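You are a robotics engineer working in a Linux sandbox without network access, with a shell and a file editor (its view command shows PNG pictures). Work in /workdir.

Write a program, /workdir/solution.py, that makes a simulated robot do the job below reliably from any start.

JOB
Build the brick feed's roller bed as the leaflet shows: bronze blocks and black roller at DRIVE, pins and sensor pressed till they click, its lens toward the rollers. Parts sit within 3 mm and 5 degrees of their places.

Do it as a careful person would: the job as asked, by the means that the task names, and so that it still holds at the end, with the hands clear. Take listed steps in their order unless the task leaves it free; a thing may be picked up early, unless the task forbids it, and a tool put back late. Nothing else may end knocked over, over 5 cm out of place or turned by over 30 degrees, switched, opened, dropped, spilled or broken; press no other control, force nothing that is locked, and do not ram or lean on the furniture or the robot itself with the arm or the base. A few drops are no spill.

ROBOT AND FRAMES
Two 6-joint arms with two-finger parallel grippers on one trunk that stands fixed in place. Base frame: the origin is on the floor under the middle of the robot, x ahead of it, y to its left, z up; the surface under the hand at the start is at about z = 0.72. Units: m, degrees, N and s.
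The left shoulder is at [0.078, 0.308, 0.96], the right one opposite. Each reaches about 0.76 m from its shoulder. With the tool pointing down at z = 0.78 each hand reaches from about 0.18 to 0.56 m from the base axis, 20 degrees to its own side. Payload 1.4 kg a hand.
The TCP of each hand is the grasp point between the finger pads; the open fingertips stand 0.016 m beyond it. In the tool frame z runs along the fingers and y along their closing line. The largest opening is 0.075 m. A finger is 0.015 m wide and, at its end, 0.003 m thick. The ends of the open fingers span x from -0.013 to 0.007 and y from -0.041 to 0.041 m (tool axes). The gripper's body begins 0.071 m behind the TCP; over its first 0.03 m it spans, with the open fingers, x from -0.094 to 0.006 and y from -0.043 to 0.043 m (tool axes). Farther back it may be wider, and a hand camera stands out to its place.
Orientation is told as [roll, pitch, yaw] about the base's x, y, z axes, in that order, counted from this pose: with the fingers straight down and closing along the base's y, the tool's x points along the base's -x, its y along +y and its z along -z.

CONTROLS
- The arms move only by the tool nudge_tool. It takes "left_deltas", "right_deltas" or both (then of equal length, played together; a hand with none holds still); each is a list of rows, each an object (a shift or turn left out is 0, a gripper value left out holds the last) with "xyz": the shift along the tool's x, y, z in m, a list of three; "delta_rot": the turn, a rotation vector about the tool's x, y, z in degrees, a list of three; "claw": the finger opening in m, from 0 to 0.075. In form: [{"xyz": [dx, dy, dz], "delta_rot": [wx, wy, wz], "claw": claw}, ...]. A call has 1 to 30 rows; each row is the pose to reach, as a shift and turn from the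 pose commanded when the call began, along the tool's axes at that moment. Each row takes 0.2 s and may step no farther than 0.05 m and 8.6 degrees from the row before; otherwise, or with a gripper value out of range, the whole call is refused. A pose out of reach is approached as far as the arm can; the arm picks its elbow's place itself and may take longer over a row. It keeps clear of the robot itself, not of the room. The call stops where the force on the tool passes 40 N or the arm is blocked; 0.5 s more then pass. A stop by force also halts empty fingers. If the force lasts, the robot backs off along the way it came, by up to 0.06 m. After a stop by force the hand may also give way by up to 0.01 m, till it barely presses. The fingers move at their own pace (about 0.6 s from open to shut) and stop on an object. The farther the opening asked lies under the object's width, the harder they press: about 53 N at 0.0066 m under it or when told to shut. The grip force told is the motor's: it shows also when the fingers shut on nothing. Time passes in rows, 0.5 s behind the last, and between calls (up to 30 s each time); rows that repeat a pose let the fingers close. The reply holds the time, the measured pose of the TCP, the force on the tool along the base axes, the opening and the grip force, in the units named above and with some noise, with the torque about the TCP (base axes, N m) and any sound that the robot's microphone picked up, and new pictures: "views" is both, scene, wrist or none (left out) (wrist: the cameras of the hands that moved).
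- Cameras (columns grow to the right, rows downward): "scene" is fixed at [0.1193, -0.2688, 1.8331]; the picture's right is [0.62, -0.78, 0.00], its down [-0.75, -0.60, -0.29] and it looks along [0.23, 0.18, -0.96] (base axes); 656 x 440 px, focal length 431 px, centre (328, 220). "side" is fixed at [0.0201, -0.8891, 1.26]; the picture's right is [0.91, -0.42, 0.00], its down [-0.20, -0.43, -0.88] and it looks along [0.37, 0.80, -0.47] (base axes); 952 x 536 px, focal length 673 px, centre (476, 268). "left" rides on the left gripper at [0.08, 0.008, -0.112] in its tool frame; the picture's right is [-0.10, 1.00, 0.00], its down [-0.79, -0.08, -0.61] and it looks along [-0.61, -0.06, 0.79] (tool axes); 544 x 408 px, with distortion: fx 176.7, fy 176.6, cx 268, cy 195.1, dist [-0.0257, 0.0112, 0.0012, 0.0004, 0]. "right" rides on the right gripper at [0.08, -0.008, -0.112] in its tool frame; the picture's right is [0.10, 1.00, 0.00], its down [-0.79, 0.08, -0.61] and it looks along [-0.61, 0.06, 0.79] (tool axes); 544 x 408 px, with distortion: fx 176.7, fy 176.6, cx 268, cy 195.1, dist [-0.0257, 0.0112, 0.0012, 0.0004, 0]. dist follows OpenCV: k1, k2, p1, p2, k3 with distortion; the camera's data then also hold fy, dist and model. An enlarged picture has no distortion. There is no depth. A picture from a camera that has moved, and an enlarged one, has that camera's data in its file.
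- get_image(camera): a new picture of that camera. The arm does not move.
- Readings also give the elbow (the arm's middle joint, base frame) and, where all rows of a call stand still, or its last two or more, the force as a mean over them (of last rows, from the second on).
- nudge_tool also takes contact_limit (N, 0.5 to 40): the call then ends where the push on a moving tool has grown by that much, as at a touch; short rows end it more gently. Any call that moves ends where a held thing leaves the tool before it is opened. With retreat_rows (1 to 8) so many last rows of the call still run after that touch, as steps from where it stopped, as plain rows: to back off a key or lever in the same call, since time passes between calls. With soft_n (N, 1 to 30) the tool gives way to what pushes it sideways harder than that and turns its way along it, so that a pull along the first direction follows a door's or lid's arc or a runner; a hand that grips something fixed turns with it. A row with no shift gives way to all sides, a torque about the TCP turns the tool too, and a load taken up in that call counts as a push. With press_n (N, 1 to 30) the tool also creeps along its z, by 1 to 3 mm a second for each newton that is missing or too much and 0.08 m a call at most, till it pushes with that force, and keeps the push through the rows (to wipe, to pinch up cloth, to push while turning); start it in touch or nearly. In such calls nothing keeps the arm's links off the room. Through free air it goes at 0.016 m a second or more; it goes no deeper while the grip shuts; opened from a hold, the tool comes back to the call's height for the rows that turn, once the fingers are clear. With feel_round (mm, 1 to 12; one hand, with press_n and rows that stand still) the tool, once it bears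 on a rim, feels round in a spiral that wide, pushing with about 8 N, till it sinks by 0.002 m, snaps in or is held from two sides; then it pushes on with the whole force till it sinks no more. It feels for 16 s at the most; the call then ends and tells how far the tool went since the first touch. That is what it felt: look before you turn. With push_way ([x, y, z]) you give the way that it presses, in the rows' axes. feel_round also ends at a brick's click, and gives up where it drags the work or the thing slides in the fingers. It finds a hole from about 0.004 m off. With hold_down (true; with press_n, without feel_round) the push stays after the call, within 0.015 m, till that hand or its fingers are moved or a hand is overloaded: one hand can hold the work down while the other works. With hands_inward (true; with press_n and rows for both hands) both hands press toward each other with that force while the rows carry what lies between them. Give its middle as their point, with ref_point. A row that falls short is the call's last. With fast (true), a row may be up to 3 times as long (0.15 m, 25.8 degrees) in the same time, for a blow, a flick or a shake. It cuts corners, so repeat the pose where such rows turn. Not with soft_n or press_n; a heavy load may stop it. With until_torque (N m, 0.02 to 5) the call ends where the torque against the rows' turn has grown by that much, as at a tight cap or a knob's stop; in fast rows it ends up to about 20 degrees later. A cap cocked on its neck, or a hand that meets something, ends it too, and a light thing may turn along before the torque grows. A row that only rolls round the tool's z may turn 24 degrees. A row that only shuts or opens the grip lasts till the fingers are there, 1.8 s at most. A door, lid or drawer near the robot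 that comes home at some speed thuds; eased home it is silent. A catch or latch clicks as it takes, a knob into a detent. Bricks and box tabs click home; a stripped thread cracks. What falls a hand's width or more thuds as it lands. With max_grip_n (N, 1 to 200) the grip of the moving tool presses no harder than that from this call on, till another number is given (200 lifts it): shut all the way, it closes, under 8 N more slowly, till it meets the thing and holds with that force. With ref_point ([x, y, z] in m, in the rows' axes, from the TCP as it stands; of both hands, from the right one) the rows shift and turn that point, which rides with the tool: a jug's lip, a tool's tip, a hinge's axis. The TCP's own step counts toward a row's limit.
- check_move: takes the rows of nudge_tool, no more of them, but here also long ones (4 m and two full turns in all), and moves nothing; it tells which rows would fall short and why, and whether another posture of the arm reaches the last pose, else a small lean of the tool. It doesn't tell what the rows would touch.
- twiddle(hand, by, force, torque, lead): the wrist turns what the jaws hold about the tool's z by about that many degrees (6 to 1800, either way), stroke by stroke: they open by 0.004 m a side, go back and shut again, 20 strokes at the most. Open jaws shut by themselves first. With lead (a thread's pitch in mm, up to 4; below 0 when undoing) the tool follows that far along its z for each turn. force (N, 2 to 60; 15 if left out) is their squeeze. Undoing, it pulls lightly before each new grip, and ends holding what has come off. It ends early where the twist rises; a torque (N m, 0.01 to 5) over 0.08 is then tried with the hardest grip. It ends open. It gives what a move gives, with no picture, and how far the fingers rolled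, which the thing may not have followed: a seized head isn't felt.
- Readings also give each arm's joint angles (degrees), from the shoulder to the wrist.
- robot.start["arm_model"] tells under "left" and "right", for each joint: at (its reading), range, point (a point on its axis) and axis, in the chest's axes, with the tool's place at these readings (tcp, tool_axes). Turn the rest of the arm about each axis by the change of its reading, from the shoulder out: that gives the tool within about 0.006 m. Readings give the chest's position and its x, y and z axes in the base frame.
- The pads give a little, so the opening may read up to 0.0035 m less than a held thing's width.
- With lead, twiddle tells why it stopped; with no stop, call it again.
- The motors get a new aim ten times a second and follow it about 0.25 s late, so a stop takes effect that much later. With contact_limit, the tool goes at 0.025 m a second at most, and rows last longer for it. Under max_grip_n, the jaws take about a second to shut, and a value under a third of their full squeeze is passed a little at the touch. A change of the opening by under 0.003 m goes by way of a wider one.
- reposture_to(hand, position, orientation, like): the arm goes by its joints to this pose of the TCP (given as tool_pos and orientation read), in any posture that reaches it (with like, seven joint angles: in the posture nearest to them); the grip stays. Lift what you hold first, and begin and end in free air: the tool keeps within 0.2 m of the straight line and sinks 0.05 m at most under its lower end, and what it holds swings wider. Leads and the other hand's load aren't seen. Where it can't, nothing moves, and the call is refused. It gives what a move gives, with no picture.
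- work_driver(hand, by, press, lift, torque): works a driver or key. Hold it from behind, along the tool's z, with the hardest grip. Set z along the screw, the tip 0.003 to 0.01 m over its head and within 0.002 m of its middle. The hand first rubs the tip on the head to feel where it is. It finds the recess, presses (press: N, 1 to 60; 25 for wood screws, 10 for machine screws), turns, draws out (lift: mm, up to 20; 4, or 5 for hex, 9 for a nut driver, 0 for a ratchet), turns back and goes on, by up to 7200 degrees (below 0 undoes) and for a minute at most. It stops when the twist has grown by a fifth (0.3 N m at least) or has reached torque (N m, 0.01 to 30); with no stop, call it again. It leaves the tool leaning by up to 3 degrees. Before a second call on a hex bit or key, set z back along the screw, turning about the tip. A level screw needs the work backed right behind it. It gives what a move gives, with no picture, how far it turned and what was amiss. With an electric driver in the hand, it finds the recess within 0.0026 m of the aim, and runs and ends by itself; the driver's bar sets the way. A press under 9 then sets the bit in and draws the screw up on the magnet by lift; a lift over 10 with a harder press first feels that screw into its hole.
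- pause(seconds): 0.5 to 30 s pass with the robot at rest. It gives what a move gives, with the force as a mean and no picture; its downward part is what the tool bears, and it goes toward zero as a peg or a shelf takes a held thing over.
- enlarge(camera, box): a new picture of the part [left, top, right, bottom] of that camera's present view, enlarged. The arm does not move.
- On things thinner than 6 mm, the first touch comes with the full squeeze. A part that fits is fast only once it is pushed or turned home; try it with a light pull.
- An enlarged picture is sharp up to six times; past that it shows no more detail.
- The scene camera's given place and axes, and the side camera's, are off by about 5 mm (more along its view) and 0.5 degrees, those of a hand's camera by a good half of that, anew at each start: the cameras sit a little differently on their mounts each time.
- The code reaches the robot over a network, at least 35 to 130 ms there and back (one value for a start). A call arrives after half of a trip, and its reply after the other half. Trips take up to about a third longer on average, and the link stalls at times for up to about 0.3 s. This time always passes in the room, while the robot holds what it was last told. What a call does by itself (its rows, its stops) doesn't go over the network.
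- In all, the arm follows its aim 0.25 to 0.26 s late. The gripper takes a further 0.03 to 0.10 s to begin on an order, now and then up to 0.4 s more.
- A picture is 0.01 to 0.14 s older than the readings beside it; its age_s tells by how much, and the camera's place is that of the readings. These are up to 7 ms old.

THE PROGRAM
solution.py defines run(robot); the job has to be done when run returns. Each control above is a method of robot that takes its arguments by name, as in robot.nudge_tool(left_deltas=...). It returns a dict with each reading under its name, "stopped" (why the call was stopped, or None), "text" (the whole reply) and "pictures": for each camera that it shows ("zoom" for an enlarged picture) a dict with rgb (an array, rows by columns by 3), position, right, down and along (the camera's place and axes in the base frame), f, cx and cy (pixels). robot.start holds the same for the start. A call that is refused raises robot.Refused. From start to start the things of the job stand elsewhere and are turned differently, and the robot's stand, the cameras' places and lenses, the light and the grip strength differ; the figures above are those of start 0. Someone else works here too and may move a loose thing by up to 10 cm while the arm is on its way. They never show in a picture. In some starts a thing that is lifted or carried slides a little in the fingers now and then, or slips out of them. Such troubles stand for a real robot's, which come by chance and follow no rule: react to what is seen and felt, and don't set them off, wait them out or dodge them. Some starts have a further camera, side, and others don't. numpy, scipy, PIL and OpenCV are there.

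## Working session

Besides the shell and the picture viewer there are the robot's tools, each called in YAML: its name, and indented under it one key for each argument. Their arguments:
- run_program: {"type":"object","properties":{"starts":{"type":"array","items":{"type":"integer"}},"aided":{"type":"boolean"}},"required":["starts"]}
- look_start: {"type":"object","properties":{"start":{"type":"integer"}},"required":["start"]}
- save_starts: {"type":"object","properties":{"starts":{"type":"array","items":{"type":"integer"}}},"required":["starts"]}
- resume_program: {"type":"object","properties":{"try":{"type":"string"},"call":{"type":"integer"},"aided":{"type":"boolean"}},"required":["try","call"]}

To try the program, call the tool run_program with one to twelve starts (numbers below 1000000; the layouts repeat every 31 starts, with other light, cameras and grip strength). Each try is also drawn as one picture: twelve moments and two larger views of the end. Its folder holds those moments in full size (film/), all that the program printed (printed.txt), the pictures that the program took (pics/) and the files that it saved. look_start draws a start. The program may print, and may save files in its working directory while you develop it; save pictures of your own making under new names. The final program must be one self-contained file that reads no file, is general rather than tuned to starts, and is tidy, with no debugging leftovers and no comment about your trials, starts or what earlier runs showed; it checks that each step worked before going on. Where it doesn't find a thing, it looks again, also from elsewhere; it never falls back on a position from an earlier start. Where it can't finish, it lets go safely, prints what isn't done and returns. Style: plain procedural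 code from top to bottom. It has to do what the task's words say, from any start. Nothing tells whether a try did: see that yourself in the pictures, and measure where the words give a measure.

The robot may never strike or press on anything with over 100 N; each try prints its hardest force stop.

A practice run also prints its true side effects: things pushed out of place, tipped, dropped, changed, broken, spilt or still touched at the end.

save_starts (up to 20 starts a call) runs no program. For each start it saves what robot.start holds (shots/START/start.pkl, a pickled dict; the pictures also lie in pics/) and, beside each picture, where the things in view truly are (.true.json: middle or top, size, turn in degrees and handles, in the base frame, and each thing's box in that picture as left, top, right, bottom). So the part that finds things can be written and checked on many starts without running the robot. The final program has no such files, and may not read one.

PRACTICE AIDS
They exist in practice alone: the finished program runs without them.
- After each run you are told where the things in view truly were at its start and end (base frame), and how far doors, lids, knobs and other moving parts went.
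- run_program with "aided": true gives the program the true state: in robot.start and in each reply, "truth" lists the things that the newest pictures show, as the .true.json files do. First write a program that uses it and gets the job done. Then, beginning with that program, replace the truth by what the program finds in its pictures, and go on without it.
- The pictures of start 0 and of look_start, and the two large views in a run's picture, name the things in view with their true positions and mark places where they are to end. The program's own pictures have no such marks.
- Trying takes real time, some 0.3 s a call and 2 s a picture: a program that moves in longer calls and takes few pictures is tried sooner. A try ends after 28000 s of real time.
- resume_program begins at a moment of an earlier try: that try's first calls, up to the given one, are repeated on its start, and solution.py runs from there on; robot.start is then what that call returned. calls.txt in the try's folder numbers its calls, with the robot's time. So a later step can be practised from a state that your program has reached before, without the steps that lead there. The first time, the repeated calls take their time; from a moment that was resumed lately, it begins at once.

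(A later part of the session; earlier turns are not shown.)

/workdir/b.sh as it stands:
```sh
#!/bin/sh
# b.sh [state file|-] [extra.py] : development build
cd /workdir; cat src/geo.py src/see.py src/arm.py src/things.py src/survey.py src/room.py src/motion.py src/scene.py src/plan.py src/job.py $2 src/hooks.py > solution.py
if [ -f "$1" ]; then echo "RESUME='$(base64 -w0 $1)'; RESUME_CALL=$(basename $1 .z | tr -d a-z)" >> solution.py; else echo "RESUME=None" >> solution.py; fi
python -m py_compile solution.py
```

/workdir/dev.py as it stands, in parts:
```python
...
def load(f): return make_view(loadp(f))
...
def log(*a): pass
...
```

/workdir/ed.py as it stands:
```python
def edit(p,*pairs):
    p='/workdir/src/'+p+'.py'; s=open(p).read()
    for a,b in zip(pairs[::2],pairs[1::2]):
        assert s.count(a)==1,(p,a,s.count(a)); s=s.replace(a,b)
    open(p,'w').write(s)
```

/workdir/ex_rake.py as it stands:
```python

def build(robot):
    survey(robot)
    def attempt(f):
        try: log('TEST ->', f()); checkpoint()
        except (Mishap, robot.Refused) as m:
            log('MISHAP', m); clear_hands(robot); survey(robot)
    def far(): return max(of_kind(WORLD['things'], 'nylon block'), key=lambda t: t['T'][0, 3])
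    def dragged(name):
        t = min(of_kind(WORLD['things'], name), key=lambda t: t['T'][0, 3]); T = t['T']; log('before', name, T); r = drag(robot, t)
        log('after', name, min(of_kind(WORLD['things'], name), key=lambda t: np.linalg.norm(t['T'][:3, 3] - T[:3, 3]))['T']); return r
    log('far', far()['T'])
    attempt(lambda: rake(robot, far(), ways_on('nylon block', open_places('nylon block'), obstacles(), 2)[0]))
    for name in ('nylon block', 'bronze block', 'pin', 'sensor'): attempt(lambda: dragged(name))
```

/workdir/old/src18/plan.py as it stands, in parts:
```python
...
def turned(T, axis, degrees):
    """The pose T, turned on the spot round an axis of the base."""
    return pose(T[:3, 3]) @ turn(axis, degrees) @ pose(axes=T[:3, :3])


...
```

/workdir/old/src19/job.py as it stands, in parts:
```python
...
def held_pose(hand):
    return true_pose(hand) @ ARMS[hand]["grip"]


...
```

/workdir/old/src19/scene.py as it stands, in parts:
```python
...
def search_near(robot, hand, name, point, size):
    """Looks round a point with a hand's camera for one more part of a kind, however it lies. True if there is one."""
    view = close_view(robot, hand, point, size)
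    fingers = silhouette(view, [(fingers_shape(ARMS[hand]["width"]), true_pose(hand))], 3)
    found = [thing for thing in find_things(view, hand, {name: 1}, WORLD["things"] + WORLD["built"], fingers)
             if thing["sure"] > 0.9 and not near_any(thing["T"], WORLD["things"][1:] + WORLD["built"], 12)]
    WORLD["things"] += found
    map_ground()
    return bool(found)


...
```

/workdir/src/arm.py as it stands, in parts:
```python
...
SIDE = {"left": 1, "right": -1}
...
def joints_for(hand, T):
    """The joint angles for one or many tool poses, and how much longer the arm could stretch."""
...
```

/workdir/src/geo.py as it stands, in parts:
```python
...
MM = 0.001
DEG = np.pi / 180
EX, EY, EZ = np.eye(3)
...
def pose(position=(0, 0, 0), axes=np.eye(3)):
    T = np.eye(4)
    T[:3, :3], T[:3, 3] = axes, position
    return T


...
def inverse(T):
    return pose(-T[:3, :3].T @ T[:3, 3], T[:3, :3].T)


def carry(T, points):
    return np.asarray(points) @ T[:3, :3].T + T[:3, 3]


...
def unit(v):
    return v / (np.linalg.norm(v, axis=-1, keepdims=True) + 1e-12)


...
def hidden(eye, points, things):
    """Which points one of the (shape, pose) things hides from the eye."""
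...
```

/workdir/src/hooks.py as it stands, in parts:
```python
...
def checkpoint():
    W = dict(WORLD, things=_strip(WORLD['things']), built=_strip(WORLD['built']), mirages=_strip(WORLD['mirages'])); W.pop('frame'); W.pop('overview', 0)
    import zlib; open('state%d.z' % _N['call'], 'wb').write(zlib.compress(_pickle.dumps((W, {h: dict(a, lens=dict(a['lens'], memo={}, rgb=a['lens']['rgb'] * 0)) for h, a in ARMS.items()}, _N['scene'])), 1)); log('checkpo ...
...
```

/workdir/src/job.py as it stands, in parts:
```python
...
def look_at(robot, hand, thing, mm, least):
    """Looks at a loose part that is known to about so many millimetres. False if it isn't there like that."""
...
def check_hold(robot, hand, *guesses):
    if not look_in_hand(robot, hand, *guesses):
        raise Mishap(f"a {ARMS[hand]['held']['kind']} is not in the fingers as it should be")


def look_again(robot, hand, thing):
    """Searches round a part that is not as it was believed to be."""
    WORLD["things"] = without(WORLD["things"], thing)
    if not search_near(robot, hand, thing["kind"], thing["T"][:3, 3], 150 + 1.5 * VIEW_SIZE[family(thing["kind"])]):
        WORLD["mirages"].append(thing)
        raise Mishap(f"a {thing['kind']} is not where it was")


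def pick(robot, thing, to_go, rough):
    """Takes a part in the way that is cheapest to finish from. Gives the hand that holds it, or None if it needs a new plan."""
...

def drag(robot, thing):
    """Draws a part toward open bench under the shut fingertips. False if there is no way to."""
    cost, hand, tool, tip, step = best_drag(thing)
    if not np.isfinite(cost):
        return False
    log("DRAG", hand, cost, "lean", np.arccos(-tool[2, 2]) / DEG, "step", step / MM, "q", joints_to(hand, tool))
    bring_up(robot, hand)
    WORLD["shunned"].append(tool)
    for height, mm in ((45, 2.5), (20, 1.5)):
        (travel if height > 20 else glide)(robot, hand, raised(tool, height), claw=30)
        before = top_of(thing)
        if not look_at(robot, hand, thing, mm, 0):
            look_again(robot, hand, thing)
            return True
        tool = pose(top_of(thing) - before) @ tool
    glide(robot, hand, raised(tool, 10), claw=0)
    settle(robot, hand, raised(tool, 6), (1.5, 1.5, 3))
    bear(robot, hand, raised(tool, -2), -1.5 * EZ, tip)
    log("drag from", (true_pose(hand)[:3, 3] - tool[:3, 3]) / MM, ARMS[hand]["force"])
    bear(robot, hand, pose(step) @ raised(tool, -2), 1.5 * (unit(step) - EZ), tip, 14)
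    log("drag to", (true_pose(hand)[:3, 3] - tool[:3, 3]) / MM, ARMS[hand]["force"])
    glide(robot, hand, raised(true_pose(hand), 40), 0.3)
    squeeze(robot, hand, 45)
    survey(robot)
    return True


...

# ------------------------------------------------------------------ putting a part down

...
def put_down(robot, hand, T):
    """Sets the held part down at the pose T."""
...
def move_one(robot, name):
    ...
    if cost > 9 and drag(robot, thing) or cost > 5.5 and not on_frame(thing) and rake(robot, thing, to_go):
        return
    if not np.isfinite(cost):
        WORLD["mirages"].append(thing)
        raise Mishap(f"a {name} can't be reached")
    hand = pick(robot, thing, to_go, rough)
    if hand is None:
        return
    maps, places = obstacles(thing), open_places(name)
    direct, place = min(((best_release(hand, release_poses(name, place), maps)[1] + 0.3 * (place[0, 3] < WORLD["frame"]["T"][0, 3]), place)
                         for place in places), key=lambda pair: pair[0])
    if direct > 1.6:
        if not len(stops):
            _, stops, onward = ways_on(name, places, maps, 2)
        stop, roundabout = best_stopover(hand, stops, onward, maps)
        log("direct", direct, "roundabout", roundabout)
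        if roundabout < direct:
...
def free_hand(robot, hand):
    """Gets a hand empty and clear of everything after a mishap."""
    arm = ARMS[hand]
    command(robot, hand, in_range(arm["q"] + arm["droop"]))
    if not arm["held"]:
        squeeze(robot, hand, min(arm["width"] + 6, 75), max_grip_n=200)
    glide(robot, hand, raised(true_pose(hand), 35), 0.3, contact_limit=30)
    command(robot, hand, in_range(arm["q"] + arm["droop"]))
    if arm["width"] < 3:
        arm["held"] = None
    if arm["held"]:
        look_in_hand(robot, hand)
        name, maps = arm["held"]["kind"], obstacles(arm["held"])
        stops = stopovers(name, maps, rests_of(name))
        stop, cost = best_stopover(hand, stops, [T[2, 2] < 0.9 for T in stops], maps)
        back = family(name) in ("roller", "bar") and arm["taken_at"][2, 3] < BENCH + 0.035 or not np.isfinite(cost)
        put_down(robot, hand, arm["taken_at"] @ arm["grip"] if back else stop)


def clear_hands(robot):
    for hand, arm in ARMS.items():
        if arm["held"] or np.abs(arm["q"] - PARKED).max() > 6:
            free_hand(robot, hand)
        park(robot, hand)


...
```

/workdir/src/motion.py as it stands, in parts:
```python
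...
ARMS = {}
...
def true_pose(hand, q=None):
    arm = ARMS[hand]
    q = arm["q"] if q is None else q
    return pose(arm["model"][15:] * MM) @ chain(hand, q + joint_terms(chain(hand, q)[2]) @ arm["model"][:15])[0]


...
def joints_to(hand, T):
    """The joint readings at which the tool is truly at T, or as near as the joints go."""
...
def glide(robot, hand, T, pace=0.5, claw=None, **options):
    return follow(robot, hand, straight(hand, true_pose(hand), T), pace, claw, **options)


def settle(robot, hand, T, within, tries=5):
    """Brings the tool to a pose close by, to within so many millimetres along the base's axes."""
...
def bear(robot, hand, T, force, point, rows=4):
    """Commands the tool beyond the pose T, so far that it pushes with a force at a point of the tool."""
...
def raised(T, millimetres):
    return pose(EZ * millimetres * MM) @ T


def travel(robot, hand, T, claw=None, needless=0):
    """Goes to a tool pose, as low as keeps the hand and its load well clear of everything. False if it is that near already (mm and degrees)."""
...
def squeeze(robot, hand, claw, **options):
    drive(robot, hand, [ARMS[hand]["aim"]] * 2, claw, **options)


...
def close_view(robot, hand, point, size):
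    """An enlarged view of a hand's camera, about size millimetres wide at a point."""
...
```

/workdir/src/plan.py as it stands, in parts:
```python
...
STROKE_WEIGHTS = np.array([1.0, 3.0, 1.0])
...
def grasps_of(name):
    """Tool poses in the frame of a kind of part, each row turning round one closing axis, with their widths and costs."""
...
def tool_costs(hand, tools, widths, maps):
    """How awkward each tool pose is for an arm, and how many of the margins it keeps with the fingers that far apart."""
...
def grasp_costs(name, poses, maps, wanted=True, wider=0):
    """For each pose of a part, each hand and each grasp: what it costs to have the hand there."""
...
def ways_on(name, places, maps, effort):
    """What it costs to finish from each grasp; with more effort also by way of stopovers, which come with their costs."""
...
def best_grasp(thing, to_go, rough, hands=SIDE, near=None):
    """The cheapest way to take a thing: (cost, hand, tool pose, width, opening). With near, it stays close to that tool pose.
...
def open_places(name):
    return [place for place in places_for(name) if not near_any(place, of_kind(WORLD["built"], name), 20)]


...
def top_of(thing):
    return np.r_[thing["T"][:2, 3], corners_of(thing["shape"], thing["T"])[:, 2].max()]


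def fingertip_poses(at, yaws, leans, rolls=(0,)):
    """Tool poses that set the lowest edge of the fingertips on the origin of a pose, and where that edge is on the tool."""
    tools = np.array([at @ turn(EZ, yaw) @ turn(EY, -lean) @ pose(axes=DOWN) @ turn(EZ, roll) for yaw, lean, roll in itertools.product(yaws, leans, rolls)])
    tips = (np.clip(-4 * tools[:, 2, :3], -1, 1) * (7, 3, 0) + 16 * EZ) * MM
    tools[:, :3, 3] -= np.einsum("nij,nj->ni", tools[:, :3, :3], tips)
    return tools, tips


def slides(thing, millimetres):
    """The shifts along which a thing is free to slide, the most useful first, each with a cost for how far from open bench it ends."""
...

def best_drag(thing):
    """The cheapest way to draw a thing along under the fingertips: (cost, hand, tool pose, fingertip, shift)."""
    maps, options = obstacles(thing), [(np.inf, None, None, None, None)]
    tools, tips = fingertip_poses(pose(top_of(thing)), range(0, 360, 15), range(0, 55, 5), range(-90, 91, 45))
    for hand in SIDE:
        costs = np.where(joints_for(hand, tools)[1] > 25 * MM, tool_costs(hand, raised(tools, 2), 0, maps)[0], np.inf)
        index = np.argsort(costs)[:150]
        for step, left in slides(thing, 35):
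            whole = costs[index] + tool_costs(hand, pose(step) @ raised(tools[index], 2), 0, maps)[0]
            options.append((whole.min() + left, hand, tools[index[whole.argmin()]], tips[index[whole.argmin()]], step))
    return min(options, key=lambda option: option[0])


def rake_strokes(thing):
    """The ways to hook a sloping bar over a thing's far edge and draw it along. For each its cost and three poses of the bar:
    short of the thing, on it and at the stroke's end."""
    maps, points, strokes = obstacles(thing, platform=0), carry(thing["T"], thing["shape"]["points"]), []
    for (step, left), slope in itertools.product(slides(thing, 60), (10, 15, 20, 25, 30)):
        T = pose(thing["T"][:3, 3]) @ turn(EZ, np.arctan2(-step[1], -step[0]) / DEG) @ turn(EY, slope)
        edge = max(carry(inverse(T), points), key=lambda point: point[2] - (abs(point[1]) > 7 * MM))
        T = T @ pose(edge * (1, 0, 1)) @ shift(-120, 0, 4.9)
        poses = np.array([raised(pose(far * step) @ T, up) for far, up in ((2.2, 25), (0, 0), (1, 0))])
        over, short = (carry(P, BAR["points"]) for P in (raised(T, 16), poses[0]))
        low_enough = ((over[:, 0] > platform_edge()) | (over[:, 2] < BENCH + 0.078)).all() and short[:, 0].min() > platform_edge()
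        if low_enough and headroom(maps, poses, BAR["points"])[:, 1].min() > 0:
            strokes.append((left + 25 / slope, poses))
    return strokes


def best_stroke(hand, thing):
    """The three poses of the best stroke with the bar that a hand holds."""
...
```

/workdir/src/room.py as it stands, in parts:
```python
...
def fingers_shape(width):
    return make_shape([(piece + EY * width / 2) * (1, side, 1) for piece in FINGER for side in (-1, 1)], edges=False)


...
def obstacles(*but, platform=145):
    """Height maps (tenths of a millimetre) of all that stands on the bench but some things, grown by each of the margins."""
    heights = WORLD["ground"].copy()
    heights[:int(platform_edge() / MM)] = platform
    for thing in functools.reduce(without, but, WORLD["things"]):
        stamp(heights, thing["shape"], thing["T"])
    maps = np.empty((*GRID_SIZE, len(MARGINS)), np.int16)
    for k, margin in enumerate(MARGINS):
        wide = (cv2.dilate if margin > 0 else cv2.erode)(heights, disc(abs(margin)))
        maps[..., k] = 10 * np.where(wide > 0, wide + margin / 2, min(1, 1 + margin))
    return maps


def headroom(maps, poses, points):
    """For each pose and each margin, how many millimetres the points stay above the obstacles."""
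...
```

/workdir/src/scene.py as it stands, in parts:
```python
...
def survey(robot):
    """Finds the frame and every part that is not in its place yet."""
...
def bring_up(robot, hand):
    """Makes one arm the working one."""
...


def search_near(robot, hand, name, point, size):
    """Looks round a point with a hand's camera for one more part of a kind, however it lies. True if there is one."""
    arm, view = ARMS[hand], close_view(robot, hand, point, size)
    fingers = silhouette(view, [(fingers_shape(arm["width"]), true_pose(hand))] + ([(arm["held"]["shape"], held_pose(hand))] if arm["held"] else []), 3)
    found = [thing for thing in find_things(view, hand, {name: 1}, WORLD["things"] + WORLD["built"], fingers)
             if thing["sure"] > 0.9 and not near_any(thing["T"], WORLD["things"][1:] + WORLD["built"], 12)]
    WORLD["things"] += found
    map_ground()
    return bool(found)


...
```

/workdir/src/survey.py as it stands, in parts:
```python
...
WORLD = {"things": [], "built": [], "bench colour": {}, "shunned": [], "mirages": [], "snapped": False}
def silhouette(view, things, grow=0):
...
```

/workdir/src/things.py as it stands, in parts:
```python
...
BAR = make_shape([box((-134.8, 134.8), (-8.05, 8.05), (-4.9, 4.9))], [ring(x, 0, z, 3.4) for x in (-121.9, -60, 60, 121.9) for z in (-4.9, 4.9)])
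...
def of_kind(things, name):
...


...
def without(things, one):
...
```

View /workdir/x.png

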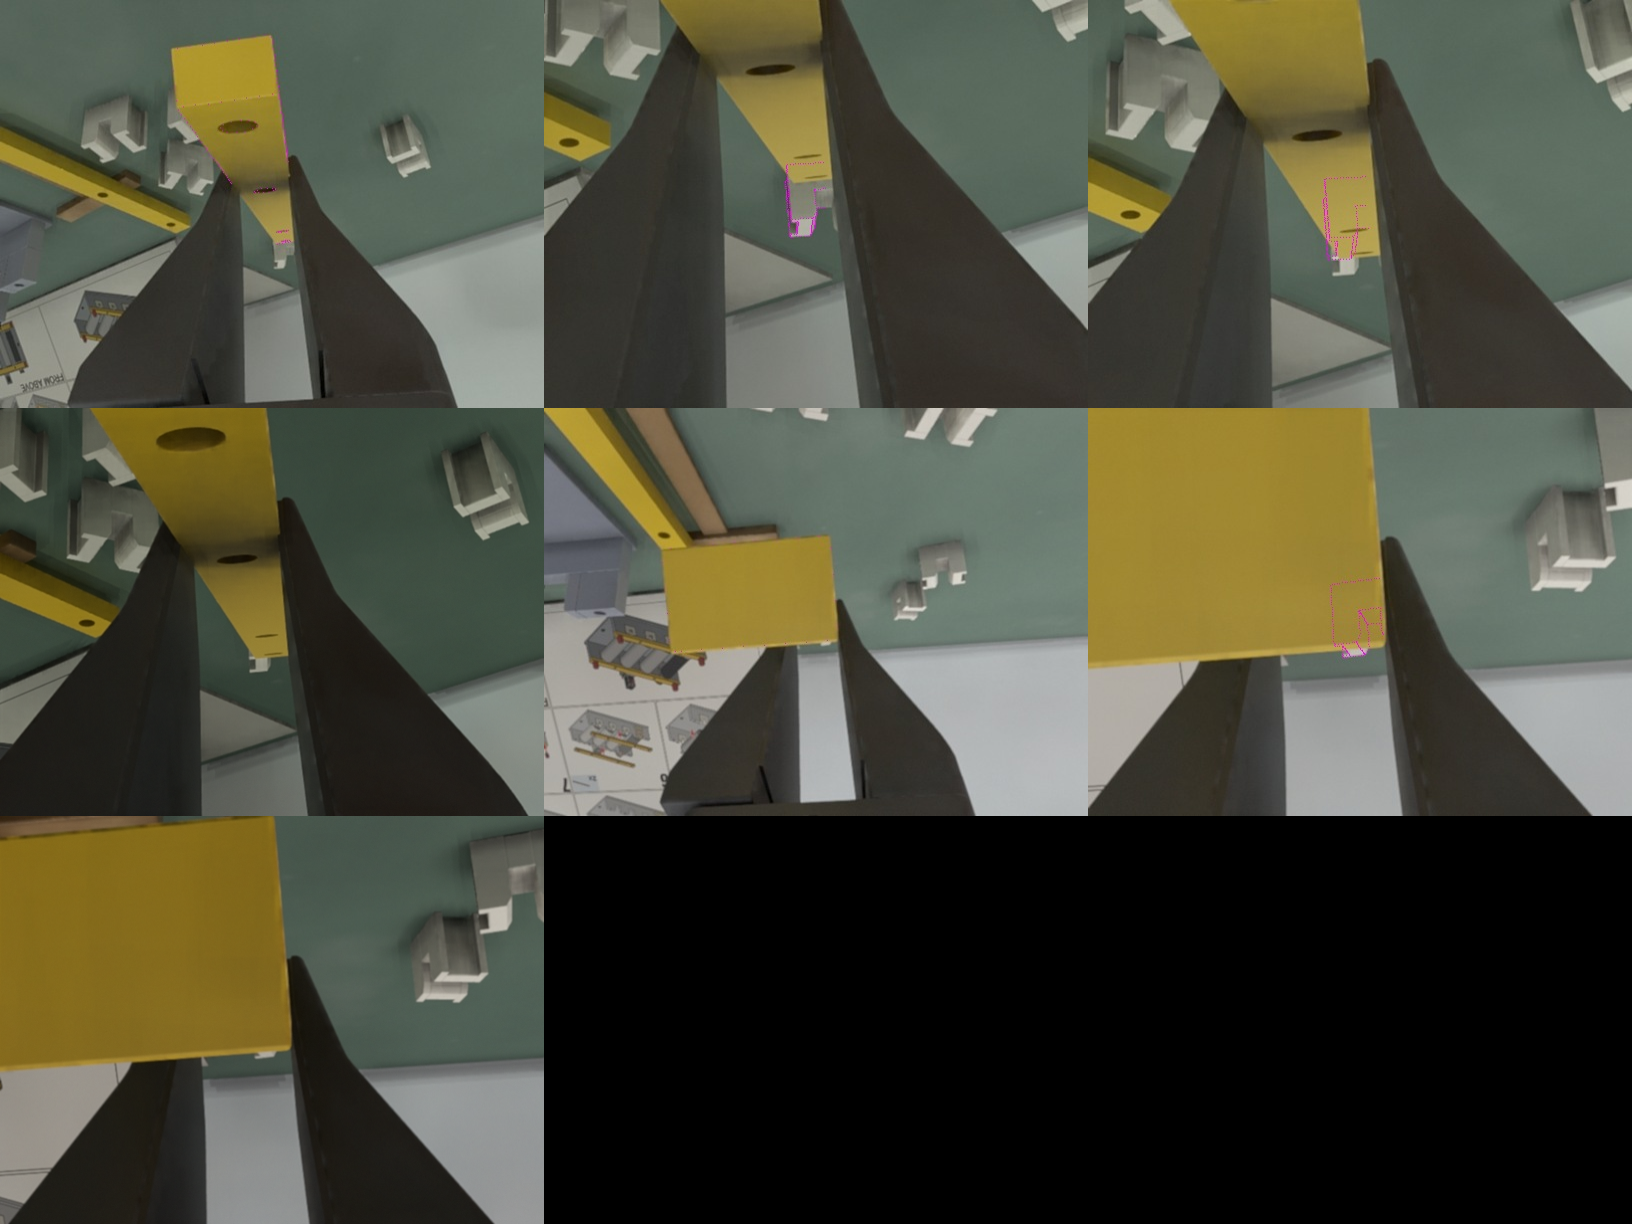

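```bash
cd /workdir; export OMP_NUM_THREADS=1; cat > x0.py <<'E'
from ed import edit
import re
edit('room','''    """Height maps (tenths of a millimetre) of all that stands on the bench but some things, grown by each of the margins."""''',
'''    """Height maps (tenths of a millimetre) of all that stands on the bench, but for some things, grown by each of the margins."""''',
'''functools.reduce(without, but, WORLD["things"])''','''functools.reduce(without, [*but, *(arm["held"] for arm in ARMS.values())], WORLD["things"])''')
edit('motion','obstacles(arm["held"])','obstacles()')
edit('scene','''    arm, view = ARMS[hand], close_view(robot, hand, point, size)
    fingers = silhouette(view, [(fingers_shape(arm["width"]), true_pose(hand))] + ([(arm["held"]["shape"], held_pose(hand))] if arm["held"] else []), 3)
''','''    view = close_view(robot, hand, point, size)
    fingers = silhouette(view, [(fingers_shape(ARMS[hand]["width"]), true_pose(hand))], 3)
''')
s=open('src/plan.py').read()
a,b=s.index('def best_drag'),s.index('def rake_strokes')
s=s[:a]+'''def best_shove(thing):
    """The cheapest way to slide a thing with the shut fingertips, from behind it or else from its top:
    (cost, hand, tool pose, fingertip, shift, downward force)."""
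    maps, with_it, options = obstacles(thing), obstacles(), [(np.inf, None, None, None, None, None)]
    tools, tips = fingertip_poses(np.eye(4), range(0, 360, 15), range(0, 55, 10), range(-90, 91, 45))
    points = carry(thing["T"], thing["shape"]["points"])
    middle = np.r_[carry(thing["T"], thing["shape"]["middle"])[:2], points[:, 2].min() + 6 * MM]
    for (step, left), hand in itertools.product(slides(thing, 35), SIDE):
        way = unit(step)
        in_line = points[np.linalg.norm(np.cross(points - middle, way)[:, 2:], axis=1) < 10 * MM]
        behind = ((in_line - middle) @ way).min() - 11 * MM
        for start, shifted, down in ((middle + behind * way, step + 8 * MM * way, 0), (top_of(thing), step, 2)):
            first = pose(start) @ tools
            costs = np.where(joints_for(hand, first)[1] > 25 * MM, tool_costs(hand, raised(first, down), 0, maps if down else with_it)[0], np.inf)
            costs += tool_costs(hand, pose(shifted) @ raised(first, down), 0, maps)[0]
            options.append((costs.min() + left + down, hand, first[costs.argmin()], tips[costs.argmin()], shifted, down))
    return min(options, key=lambda option: option[0])


'''+s[b:]+'''

def best_peek(hand, thing, tool):
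    """The tool pose, swung aside so that the bar in the hand does not hide a thing from the camera."""
    arm, maps, points = ARMS[hand], obstacles(), carry(thing["T"], thing["shape"]["points"][::10])
    swings = np.array([15, -15, 25, -25, 35, -35, 45, -45])
    tools = np.array([turned(tool, EZ, swing) for swing in swings])
    hiding = [hidden((T @ arm["mount"])[:3, 3], points, [(fingers_shape(arm["width"] + 8), T), (BAR, T @ arm["grip"])]).mean() for T in tools]
    cramped = headroom(maps, tools @ arm["grip"], BAR["points"])[:, -1] < 0
    return tools[np.argmin(tool_costs(hand, tools, round(arm["width"]), maps)[0] + 5 * np.array(hiding) + 9 * cramped + np.abs(swings - 25 * np.sign(swings)) / 40)]
'''
open('src/plan.py','w').write(s)
s=open('src/job.py').read()
a,b=s.index('def drag('),s.index('# ------------------------------------------------------------------ putting a part down')
s=s[:a]+'''# ------------------------------------------------------------------ bringing a part within reach

def shove(robot, thing):
    """Slides a part toward open bench with the shut fingertips. False if there is no way to."""
    cost, hand, tool, tip, step, down = best_shove(thing)
    if not np.isfinite(cost):
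        return False
    log("SHOVE", hand, cost, "lean", np.arccos(-tool[2, 2] * 0.9999) / DEG, "step", step / MM, "down", down, "q", joints_to(hand, tool))
    bring_up(robot, hand)
    WORLD["shunned"].append(tool)
    over = (top_of(thing)[2] - carry(tool, tip)[2]) / MM
    for move, height, mm in ((travel, 45, 2.5), (glide, 20, 1.5)):
        move(robot, hand, raised(tool, over + height), claw=30)
        before = top_of(thing)
        if not look_at(robot, hand, thing, mm, 0):
            look_again(robot, hand, thing)
            return True
        tool = pose(top_of(thing) - before) @ tool
    glide(robot, hand, raised(tool, over + 10), claw=0)
    settle(robot, hand, raised(tool, over + 6), (1.5, 1.5, 3))
    bear(robot, hand, raised(tool, -down), -down * EZ, tip, 6)
    log("shove from", (true_pose(hand)[:3, 3] - tool[:3, 3]) / MM, ARMS[hand]["force"])
    bear(robot, hand, pose(step) @ raised(tool, -down), 0.7 * unit(step) - down * EZ, tip, 14)
    log("shove to", (true_pose(hand)[:3, 3] - tool[:3, 3]) / MM, ARMS[hand]["force"])
    glide(robot, hand, raised(pose(-0.15 * step) @ true_pose(hand), over + 20), 0.3)
    squeeze(robot, hand, 45)
    survey(robot)
    return True


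def peek(robot, hand, thing, tool):
    """Looks past the bar in the hand at a part that may have slid, turned or tumbled. Gives it as it lies now."""
    travel(robot, hand, best_peek(hand, thing, tool))
    if look_at(robot, hand, thing, 4, 0.06):
        return thing
    look_again(robot, hand, thing)
    return WORLD["things"][-1]


def rake(robot, thing, to_go):
    """Draws a part that the hands can't reach toward open bench with the end of a loose bar. False if there is no way to."""
    bars = without(of_kind(WORLD["things"], "bar"), thing)
    strokes = rake_strokes(thing) if bars else []
    if not strokes:
        return False
    grasps = grasps_of("bar")[0]
    costs = grasp_costs("bar", np.vstack([poses for _, poses in strokes]), obstacles(), (grasps[:, 0, 0] < -0.3) & (grasps[:, 0, 3] < 0.05))
    raking = np.min([cost + np.tensordot(STROKE_WEIGHTS, three, 1) for (cost, _), three in zip(strokes, np.split(costs, len(strokes)))], 0)
    cost, bar = min(((best_grasp(bar, raking, False)[0], bar) for bar in bars), key=lambda pair: pair[0])
    log("RAKE", cost)
    hand = pick(robot, bar, raking, False) if np.isfinite(cost) else None
    if hand is None:
        return np.isfinite(cost)
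    arm = ARMS[hand]
    WORLD["things"].append(dict(bar, T=arm["taken_from"]))
    thing = peek(robot, hand, thing, best_stroke(hand, thing)[0] @ inverse(arm["grip"]))
    for _ in range(6):
        check_hold(robot, hand)
        short, on, end = best_stroke(hand, thing) @ inverse(arm["grip"])
        log("q", joints_to(hand, on))
        tip = carry(inverse(on), top_of(thing))
        travel(robot, hand, short)
        glide(robot, hand, raised(end, 22))
        glide(robot, hand, raised(on, 18), 0.3)
        settle(robot, hand, raised(on, 14), (2, 2, 3), 3)
        for tool, rows in ((on, 5), (end, 14)):
            bear(robot, hand, raised(tool, -2), -1.5 * EZ, tip, rows)
            log("rake at", (carry(true_pose(hand), tip) - carry(tool, tip)) / MM, arm["force"])
        glide(robot, hand, raised(end, 26), 0.3)
        glide(robot, hand, short)
        thing["T"] = end @ inverse(on) @ thing["T"]
        thing = peek(robot, hand, thing, short)
        log("raked to", thing["T"])
        if best_grasp(thing, to_go, False)[0] < 3:
            break
    put_down(robot, hand, arm["taken_from"])
    survey(robot)
    return True


'''+s[b:]
s=s.replace('drag(robot, thing)','shove(robot, thing)').replace('obstacles(arm["held"])','obstacles()').replace('maps, places = obstacles(thing), open_places(name)','maps, places = obstacles(), open_places(name)')
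open('src/job.py','w').write(s)
E
python x0.py; sed -i 's/r = drag(/r = shove(/' ex_rake.py; sed -i 's/best_drag/best_shove/' rk.py t3.py; ./b.sh - ex_rake.py; python rk.py 0,0.662,-0.149,10 15,0.137,0.116,30 | grep -v '^    '
```

```text
0,0.662,-0.149,10 slides 7 strokes 23 drag 21.4
  bar grasp 22.3 left 50/1 [114.19  -0.     7.71] q [ 51.  43. 119. -18. 127.  37.]
  azimuth 104 slope 10
  4s
15,0.137,0.116,30 slides 10 strokes 28 drag inf
  bar grasp 6.8 right 30/-2 [-68.5    0.    14.72] q [ 51.  70.  49.  42. 114.  46.]
  azimuth -30 slope 19
  5s
```

```bash
cd /workdir; python - <<'E'
import pickle
ids={s:[round(x,4) for x in pickle.load(open(f'shots/{s}/start.pkl','rb'))['left_tool_pos']+pickle.load(open(f'shots/{s}/start.pkl','rb'))['right_tool_pos']] for s in range(20)}
open('ids.py','w').write('\n_IDS=%r\ndef start_id(robot): return min(_IDS,key=lambda s:np.linalg.norm(np.r_[robot.start["left_tool_pos"],robot.start["right_tool_pos"]]-_IDS[s]))\n'%ids)
E
cat ids.py > ex_rake.py; cat >> ex_rake.py <<'E'
_build = build
def DEV_STEPS(steps): return steps[:1] if _N['id'] == 15 else steps[:2]
def build(robot):
    _N['id'] = start_id(robot); log('id', _N['id'])
    if _N['id'] in (15, 11, 0): return _build(robot)
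    survey(robot)
    def attempt(f):
        try: log('TEST ->', f()); checkpoint()
        except (Mishap, robot.Refused) as m:
            log('MISHAP', m); clear_hands(robot); survey(robot)
    def far(): return max(of_kind(WORLD['things'], 'nylon block'), key=lambda t: t['T'][0, 3])
    def dragged(name):
        t = min(of_kind(WORLD['things'], name), key=lambda t: t['T'][0, 3] * (-1 if name == 'pin' else 1)); T = t['T']; log('before', name, T); r = shove(robot, t)
        log('after', name, min(of_kind(WORLD['things'], name), key=lambda t: np.linalg.norm(t['T'][:3, 3] - T[:3, 3]))['T']); return r
    log('far', far()['T'])
    attempt(lambda: rake(robot, far(), ways_on('nylon block', open_places('nylon block'), obstacles(), 2)[0]))
    for name in ('bronze block', 'pin', 'sensor'): attempt(lambda: dragged(name))
E
./b.sh - ex_rake.py
```

```text
(no output)
```

run_program:
  starts: [1,15,11,8]

```text
start 1: the program ran to its end; ended at 348 s after 185 calls; force stops 0; side effects: none; picture: runs/021_start1/film.png
truly, at the start (base frame, m): bronze bearing block middle [0.32, 0.269, 0.733], turned -133.0 degrees; bronze bearing block middle [0.379, 0.286, 0.733], turned 64.0 degrees; nylon bearing block middle [0.446, 0.321, 0.733], turned -122.0 degrees; nylon bearing block middle [0.48, 0.247, 0.733], turned -108.0 degrees; nylon bearing block middle [0.644, 0.335, 0.733], turned -79.0 degrees; nylon bearing block middle [0.501, 0.307, 0.733], turned 72.0 degrees; nylon bearing block middle [0.705, 0.319, 0.733], turned -13.0 degrees; nylon bearing block middle [0.768, 0.25, 0.733], turned 100.0 degrees; drive roller middle [0.41, -0.281, 0.74], turned 180.0 degrees; steel roller middle [0.477, -0.275, 0.74], turned 180.0 degrees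; steel roller middle [0.543, -0.275, 0.74], turned 180.0 degrees; steel roller middle [0.61, -0.275, 0.74], turned 180.0 degrees; keeper bar middle [0.51, 0.205, 0.733], turned 0.0 degrees; keeper bar middle [0.51, 0.159, 0.733], turned 0.0 degrees; lock pin middle [0.293, 0.056, 0.728], turned 120.0 degrees; lock pin middle [0.419, 0.011, 0.728], turned 25.0 degrees
truly, at the end (base frame, m): bronze bearing block middle [0.318, 0.238, 0.733], turned -165.0 degrees; bronze bearing block middle [0.379, 0.286, 0.733], turned 64.0 degrees; nylon bearing block middle [0.446, 0.321, 0.733], turned -122.0 degrees; nylon bearing block middle [0.48, 0.247, 0.733], turned -108.0 degrees; nylon bearing block middle [0.644, 0.335, 0.733], turned -79.0 degrees; nylon bearing block middle [0.501, 0.307, 0.733], turned 72.0 degrees; nylon bearing block middle [0.705, 0.319, 0.733], turned -13.0 degrees; nylon bearing block middle [0.707, 0.255, 0.733], turned 90.0 degrees; drive roller middle [0.41, -0.281, 0.74], turned 180.0 degrees; steel roller middle [0.477, -0.275, 0.74], turned 180.0 degrees; steel roller middle [0.543, -0.275, 0.74], turned 180.0 degrees; steel roller middle [0.61, -0.275, 0.74], turned 180.0 degrees; keeper bar middle [0.512, 0.206, 0.733], turned 0.0 degrees; keeper bar middle [0.51, 0.159, 0.733], turned 0.0 degrees; lock pin middle [0.293, 0.056, 0.728], turned 120.0 degrees; lock pin middle [0.419, 0.011, 0.728], turned 25.0 degrees
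Not done: 2 x bronze block, 6 x nylon block, 1 x drive roller, 3 x steel roller, 2 x bar, 4 x pin, 1 x sensor

start 15: the program ran to its end; ended at 181 s after 94 calls; force stops 0; side effects: none; picture: runs/021_start15/film.png
truly, at the start (base frame, m): bronze bearing block middle [0.225, 0.147, 0.733], turned 141.0 degrees; bronze bearing block middle [0.354, 0.223, 0.733], turned 12.0 degrees; nylon bearing block middle [0.573, 0.214, 0.733], turned -103.0 degrees; nylon bearing block middle [0.44, 0.206, 0.733], turned -78.0 degrees; nylon bearing block middle [0.65, 0.33, 0.733], turned -94.0 degrees; nylon bearing block middle [0.529, 0.199, 0.733], turned -84.0 degrees; nylon bearing block middle [0.588, 0.271, 0.733], turned -94.0 degrees; nylon bearing block middle [0.654, 0.235, 0.733], turned -109.0 degrees; drive roller middle [0.411, -0.331, 0.74], turned -180.0 degrees; steel roller middle [0.478, -0.325, 0.74], turned 180.0 degrees; steel roller middle [0.543, -0.325, 0.74], turned -180.0 degrees; steel roller middle [0.61, -0.325, 0.74], turned -180.0 degrees; keeper bar middle [0.516, 0.154, 0.733], turned -2.0 degrees; keeper bar middle [0.51, 0.109, 0.733], turned 0.0 degrees; lock pin middle [0.233, -0.001, 0.728], turned 57.0 degrees; lock pin middle [0.428, 0.057, 0.728], turned -149.0 degrees
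truly, at the end (base frame, m): bronze bearing block middle [0.59, 0.03, 0.763], turned -90.0 degrees; bronze bearing block middle [0.45, 0.03, 0.763], turned -90.0 degrees; nylon bearing block middle [0.573, 0.214, 0.733], turned -103.0 degrees; nylon bearing block middle [0.44, 0.206, 0.733], turned -78.0 degrees; nylon bearing block middle [0.65, 0.33, 0.733], turned -94.0 degrees; nylon bearing block middle [0.529, 0.199, 0.733], turned -84.0 degrees; nylon bearing block middle [0.588, 0.271, 0.733], turned -94.0 degrees; nylon bearing block middle [0.654, 0.235, 0.733], turned -109.0 degrees; drive roller middle [0.411, -0.331, 0.74], turned -180.0 degrees; steel roller middle [0.478, -0.325, 0.74], turned 180.0 degrees; steel roller middle [0.543, -0.325, 0.74], turned -180.0 degrees; steel roller middle [0.61, -0.325, 0.74], turned -180.0 degrees; keeper bar middle [0.516, 0.154, 0.733], turned -2.0 degrees; keeper bar middle [0.51, 0.109, 0.733], turned 0.0 degrees; lock pin middle [0.233, -0.001, 0.728], turned 57.0 degrees; lock pin middle [0.428, 0.057, 0.728], turned -149.0 degrees
Not done: 6 x nylon block, 1 x drive roller, 3 x steel roller, 2 x bar, 4 x pin, 1 x sensor

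start 11: the program ran to its end; ended at 900 s after 403 calls; force stops 0; side effects: none; picture: runs/021_start11/film.png
truly, at the start (base frame, m): bronze bearing block middle [0.42, 0.235, 0.733], turned -150.0 degrees; bronze bearing block middle [0.359, 0.204, 0.733], turned 86.0 degrees; nylon bearing block middle [0.548, 0.262, 0.733], turned -74.0 degrees; nylon bearing block middle [0.485, 0.218, 0.733], turned -80.0 degrees; nylon bearing block middle [0.66, 0.256, 0.733], turned -11.0 degrees; nylon bearing block middle [0.599, 0.213, 0.733], turned -165.0 degrees; nylon bearing block middle [0.794, 0.211, 0.733], turned -140.0 degrees; nylon bearing block middle [0.659, 0.204, 0.733], turned -99.0 degrees; drive roller middle [0.461, -0.331, 0.74], turned -180.0 degrees; steel roller middle [0.528, -0.325, 0.74], turned 180.0 degrees; steel roller middle [0.593, -0.325, 0.74], turned -180.0 degrees; steel roller middle [0.66, -0.325, 0.74], turned -180.0 degrees; keeper bar middle [0.552, 0.155, 0.733], turned 4.0 degrees; keeper bar middle [0.56, 0.109, 0.733], turned 0.0 degrees; lock pin middle [0.325, 0.118, 0.728], turned 144.0 degrees; lock pin middle [0.343, 0.01, 0.728], turned 162.0 degrees
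truly, at the end (base frame, m): bronze bearing block middle [0.64, 0.03, 0.763], turned -90.0 degrees; bronze bearing block middle [0.5, 0.03, 0.763], turned 90.0 degrees; nylon bearing block middle [0.64, -0.09, 0.763], turned 90.0 degrees; nylon bearing block middle [0.5, -0.15, 0.763], turned -90.0 degrees; nylon bearing block middle [0.5, -0.09, 0.763], turned -90.0 degrees; nylon bearing block middle [0.5, -0.03, 0.763], turned 90.0 degrees; nylon bearing block middle [0.64, -0.15, 0.763], turned 90.0 degrees; nylon bearing block middle [0.64, -0.03, 0.763], turned -91.0 degrees; drive roller middle [0.461, -0.331, 0.74], turned -180.0 degrees; steel roller middle [0.528, -0.325, 0.74], turned 180.0 degrees; steel roller middle [0.593, -0.325, 0.74], turned -180.0 degrees; steel roller middle [0.66, -0.325, 0.74], turned -180.0 degrees; keeper bar middle [0.55, 0.159, 0.733], turned 3.0 degrees; keeper bar middle [0.56, 0.109, 0.733], turned 0.0 degrees; lock pin middle [0.325, 0.118, 0.728], turned 144.0 degrees; lock pin middle [0.343, 0.01, 0.728], turned 162.0 degrees
Trying again: the fingers missed a nylon block
Not done: 1 x drive roller, 3 x steel roller, 2 x bar, 4 x pin, 1 x sensor

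start 8: the program ran to its end; ended at 338 s after 163 calls; force stops 0; side effects: none; picture: runs/021_start8/film.png
truly, at the start (base frame, m): bronze bearing block middle [0.331, 0.186, 0.733], turned -106.0 degrees; bronze bearing block middle [0.287, 0.09, 0.733], turned -85.0 degrees; nylon bearing block middle [0.57, 0.212, 0.733], turned -103.0 degrees; nylon bearing block middle [0.386, 0.168, 0.733], turned 22.0 degrees; nylon bearing block middle [0.683, 0.286, 0.733], turned -2.0 degrees; nylon bearing block middle [0.552, 0.163, 0.733], turned 77.0 degrees; nylon bearing block middle [0.768, 0.14, 0.733], turned -127.0 degrees; nylon bearing block middle [0.606, 0.165, 0.733], turned 24.0 degrees; drive roller middle [0.41, -0.381, 0.74], turned 180.0 degrees; steel roller middle [0.477, -0.375, 0.74], turned 180.0 degrees; steel roller middle [0.543, -0.375, 0.74], turned 180.0 degrees; steel roller middle [0.61, -0.375, 0.74], turned 180.0 degrees; keeper bar middle [0.527, 0.105, 0.733], turned 1.0 degrees; keeper bar middle [0.51, 0.059, 0.733], turned 0.0 degrees; lock pin middle [0.347, 0.076, 0.728], turned -96.0 degrees; lock pin middle [0.327, 0.013, 0.728], turned 137.0 degrees
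truly, at the end (base frame, m): bronze bearing block middle [0.331, 0.186, 0.733], turned -106.0 degrees; bronze bearing block middle [0.268, 0.119, 0.733], turned -70.0 degrees; nylon bearing block middle [0.57, 0.212, 0.733], turned -103.0 degrees; nylon bearing block middle [0.386, 0.168, 0.733], turned 22.0 degrees; nylon bearing block middle [0.683, 0.286, 0.733], turned -2.0 degrees; nylon bearing block middle [0.552, 0.163, 0.733], turned 77.0 degrees; nylon bearing block middle [0.733, 0.15, 0.733], turned -118.0 degrees; nylon bearing block middle [0.606, 0.165, 0.733], turned 24.0 degrees; drive roller middle [0.41, -0.381, 0.74], turned 180.0 degrees; steel roller middle [0.477, -0.375, 0.74], turned 180.0 degrees; steel roller middle [0.543, -0.375, 0.74], turned 180.0 degrees; steel roller middle [0.61, -0.375, 0.74], turned 180.0 degrees; keeper bar middle [0.527, 0.105, 0.733], turned 1.0 degrees; keeper bar middle [0.504, 0.06, 0.733], turned -1.0 degrees; lock pin middle [0.347, 0.076, 0.728], turned -96.0 degrees; lock pin middle [0.327, 0.013, 0.728], turned 137.0 degrees
Not done: 2 x bronze block, 6 x nylon block, 1 x drive roller, 3 x steel roller, 2 x bar, 4 x pin, 1 x sensor
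```

```bash
cd /workdir; for s in 1 8; do grep -vE "see |checkpoint|  >|in hand|lens" runs/021_start$s/log.txt | cut -c1-170; done; grep -vE "see |checkpoint|  >|in hand|hover|push|gap|seat|PUT|in at" runs/021_start11/log.txt | sed -n '/^2[5-9][0-9] plan/,$p' | cut -c1-170
```

```text
8 id 1
26 far [765.6 246.2 733.1  -0.6   0.2 100.7]
26 RAKE 28.31
36 TAKE left 28.32 lean 55.06 cant -2.55 open 28.50 q [ 16.   40.5 138.6 -53.4 100.9  10. ]
40 grasp miss [0.1 0.9 0.6 0.  0.3 0.2]
43 stroke 28.35
46 stroke 28.17
46 q [ 4.9 55.  66.6 23.7 91.8  1.9]
51 rake at [ 1.6 -0.6  1.9] [ 0.  -0.2  1.5]
52 rake at [ 3.  -0.7 -0.1] [ 3.6 -1.1 -0.7]
56 raked to [701.8 250.3 733.2  -0.4  -0.7  89.3]
60 set down [ 0.6 -0.7  0.  -0.2 -0.1 -0.3]
83 TEST -> True
83 before bronze block [317.5 263.8 732.3   0.2   0.4  47.1]
83 SHOVE left 0.85 lean 0.81 step [ -0. -43.   0.] down 0 q [ -2.4  31.  127.4  21.2  88.7  10.7]
90 shove from [ 0.3  0.5 -0.1] [-0.1 -0.3  0.7]
91 shove to [  0.8 -45.1   0.3] [-0.4 -0.1  0.3]
112 after bronze block [316.2 233.  732.5   0.2   0.5  15.3]
112 TEST -> True
112 before pin [422.4  -2.7 727.5  50.9  78.9 -51.2]
112 SHOVE left 5.84 lean 10.03 step [-21.5  37.2   0. ] down 0 q [ 46.   63.   64.3  45.4  95.8 -46.4]
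124 shove from [ 7.  -2.1 43. ] [-8.6  4.7 27.5]
125 shove to [ 4.7  1.5 44.5] [-5.1 -1.9 23.3]
147 after pin [422.4  -2.7 727.5  51.   78.9 -51.2]
147 TEST -> True
147 before sensor [ 284.3 -143.   740.1   -0.2    1.    31.3]
147 SHOVE right 1.27 lean 10.03 step [-37.2 -21.5   0. ] down 0 q [ 38.7  34.2 119.8  31.9  82.  -81.7]
162 shove from [-0.5 -0.5 -0.3] [-0.8 -0.5  0.3]
163 shove to [-43.1 -24.8  -0.4] [ 1.6  0.5 -1.3]
185 after sensor [ 245.2 -164.5  740.    -0.3    1.1   29.8]
185 TEST -> True
185 end 508.55
8 id 8
23 far [778.4 132.7 732.8  -0.1  -1.   52.9]
23 RAKE 16.92
33 TAKE left 16.93 lean 45.00 cant 3.28 open 28.50 q [ 41.   40.  118.3 -14.9 119.   30.1]
37 grasp miss [-1.1 -0.2 -0.2  0.1  0.1 -0.1]
40 stroke 15.80
43 stroke 15.66
43 q [  6.7  62.2  45.3  47.9  80.8 -22.3]
48 rake at [ -1.7   2.5 -12. ] [-0.6 -0.3 -0.1]
49 rake at [-16.4   1.9 -20. ] [ 1.6 -0.4 -0.8]
53 raked to [737.8 156.5 732.5  -0.2  -0.8  62.7]
57 set down [-6.5  1.3 -8.3  0.6  1.4 -0.5]
77 TEST -> True
77 before bronze block [298.   83.  732.7   0.2  -0.1  94.9]
77 SHOVE left 1.17 lean 0.81 step [-21.5  37.2   0. ] down 0 q [ 37.4  36.9 114.8  27.1  89.3  67. ]
84 shove from [ 2.3 -1.6  1.2] [-0.4 -0.7  0.6]
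85 shove to [-20.1  36.    1.5] [ 0.9 -1.3 -1.2]
103 after bronze block [278.3 111.3 732.6   0.1  -0.1 110.7]
103 TEST -> True
103 before pin [ 398.2 -227.1  727.7   36.7   84.2  -36.9]
103 SHOVE right 0.49 lean 0.81 step [-43.   0.   0.] down 0 q [  19.3   38.7  111.9   29.4   90.  -100.7]
117 shove from [ 0.2  0.2 -0. ] [ 0.3 -0.5  0.1]
118 shove to [-49.2  -1.4  -0.6] [ 1.2 -0.3 -1. ]
137 after pin [ 370.8 -242.3  727.7   27.7   86.5  -27.8]
137 TEST -> True
137 before sensor [ 311.1 -190.8  740.6    0.1   -1.9 -162.8]
137 SHOVE right 0.42 lean 10.03 step [-11.1  41.5   0. ] down 0 q [ 13.8  32.3 125.6  23.3  79.4   3.4]
144 shove from [-1.   0.2 -0.3] [-0.8 -0.3  1.1]
145 shove to [-10.4  44.5   0.4] [-0.6 -0.4  0.1]
163 after sensor [ 303.6 -154.8  740.6    0.1   -0.3 -165. ]
163 TEST -> True
163 end 484.27
257 plan nylon block 0 inf [777.5 203.  732.7]
257 plan nylon block 1 inf [777.5 203.  732.7]
257 plan nylon block 2 4.62 [777.5 203.  732.7]
262 TAKE left 4.68 lean 58.34 cant 22.53 open 55.40 q [  6.   87.   31.3   0.8  76.1 -39.6]
267 grasp miss [-0.3  0.9 -0.8  0.1  0.1  0.2]
268 MISHAP the fingers missed a nylon block
290 plan nylon block 0 inf [781.5 195.6 732.7]
290 plan nylon block 1 inf [781.5 195.6 732.7]
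290 plan nylon block 2 6.38 [781.5 195.6 732.7]
290 RAKE 20.25
292 TAKE left 20.25 lean 35.15 cant 0.50 open 25.90 q [ 25.2  37.9 116.2  -9.5 107.4  20.5]
296 grasp miss [-0.5  0.9 -0.4  0.   0.1  0.1]
299 stroke 19.29
302 stroke 19.29
302 q [10.8 63.  50.3 38.2 94.8  6.2]
307 rake at [-3.8 -1.2 -9.6] [ 1.6 -0.3  1.1]
308 rake at [-17.6   3.3 -22.8] [ 1.8  0.  -1.7]
312 raked to [748.7 197.2 732.1   0.1  -0.4  37.1]
313 stroke 17.09
313 q [10.6 64.1 46.7 48.9 93.4  6.8]
319 rake at [ -4.8  -0.9 -13. ] [ 0.  -1.1  0.9]
320 rake at [-13.5   3.6 -18. ] [ 3.5 -0.4 -1.7]
324 raked to [726.1 197.2 731.5   0.2  -0.   39.5]
328 set down [-5.5  1.2 -6.1  0.2  1.  -0.2]
348 plan nylon block 0 inf [733.2 200.2 732.7]
348 plan nylon block 1 2.60 [733.2 200.2 732.7]
351 TAKE left 2.74 lean 55.26 cant 0.44 open 52.40 q [  2.6  84.4  32.9   9.3  62.6 -26. ]
358 grasp miss [ 1.4 -0.1  2.7  0.  -0.7  0. ]
361 direct inf roundabout 1.58
366 set down [-0.5 -0.  -1.  -0.   0.1 -0.1]
369 plan nylon block 0 0.45 [360.9  69.3 732.8]
374 TAKE right 0.51 lean 36.11 cant 0.40 open 46.40 q [ 46.1  47.9  94.9   9.1  67.6 -41.2]
378 grasp miss [-0.9 -0.1  1.1 -0.1  0.2 -0.1]
397 BUILT nylon block
403 end 1160.64
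```

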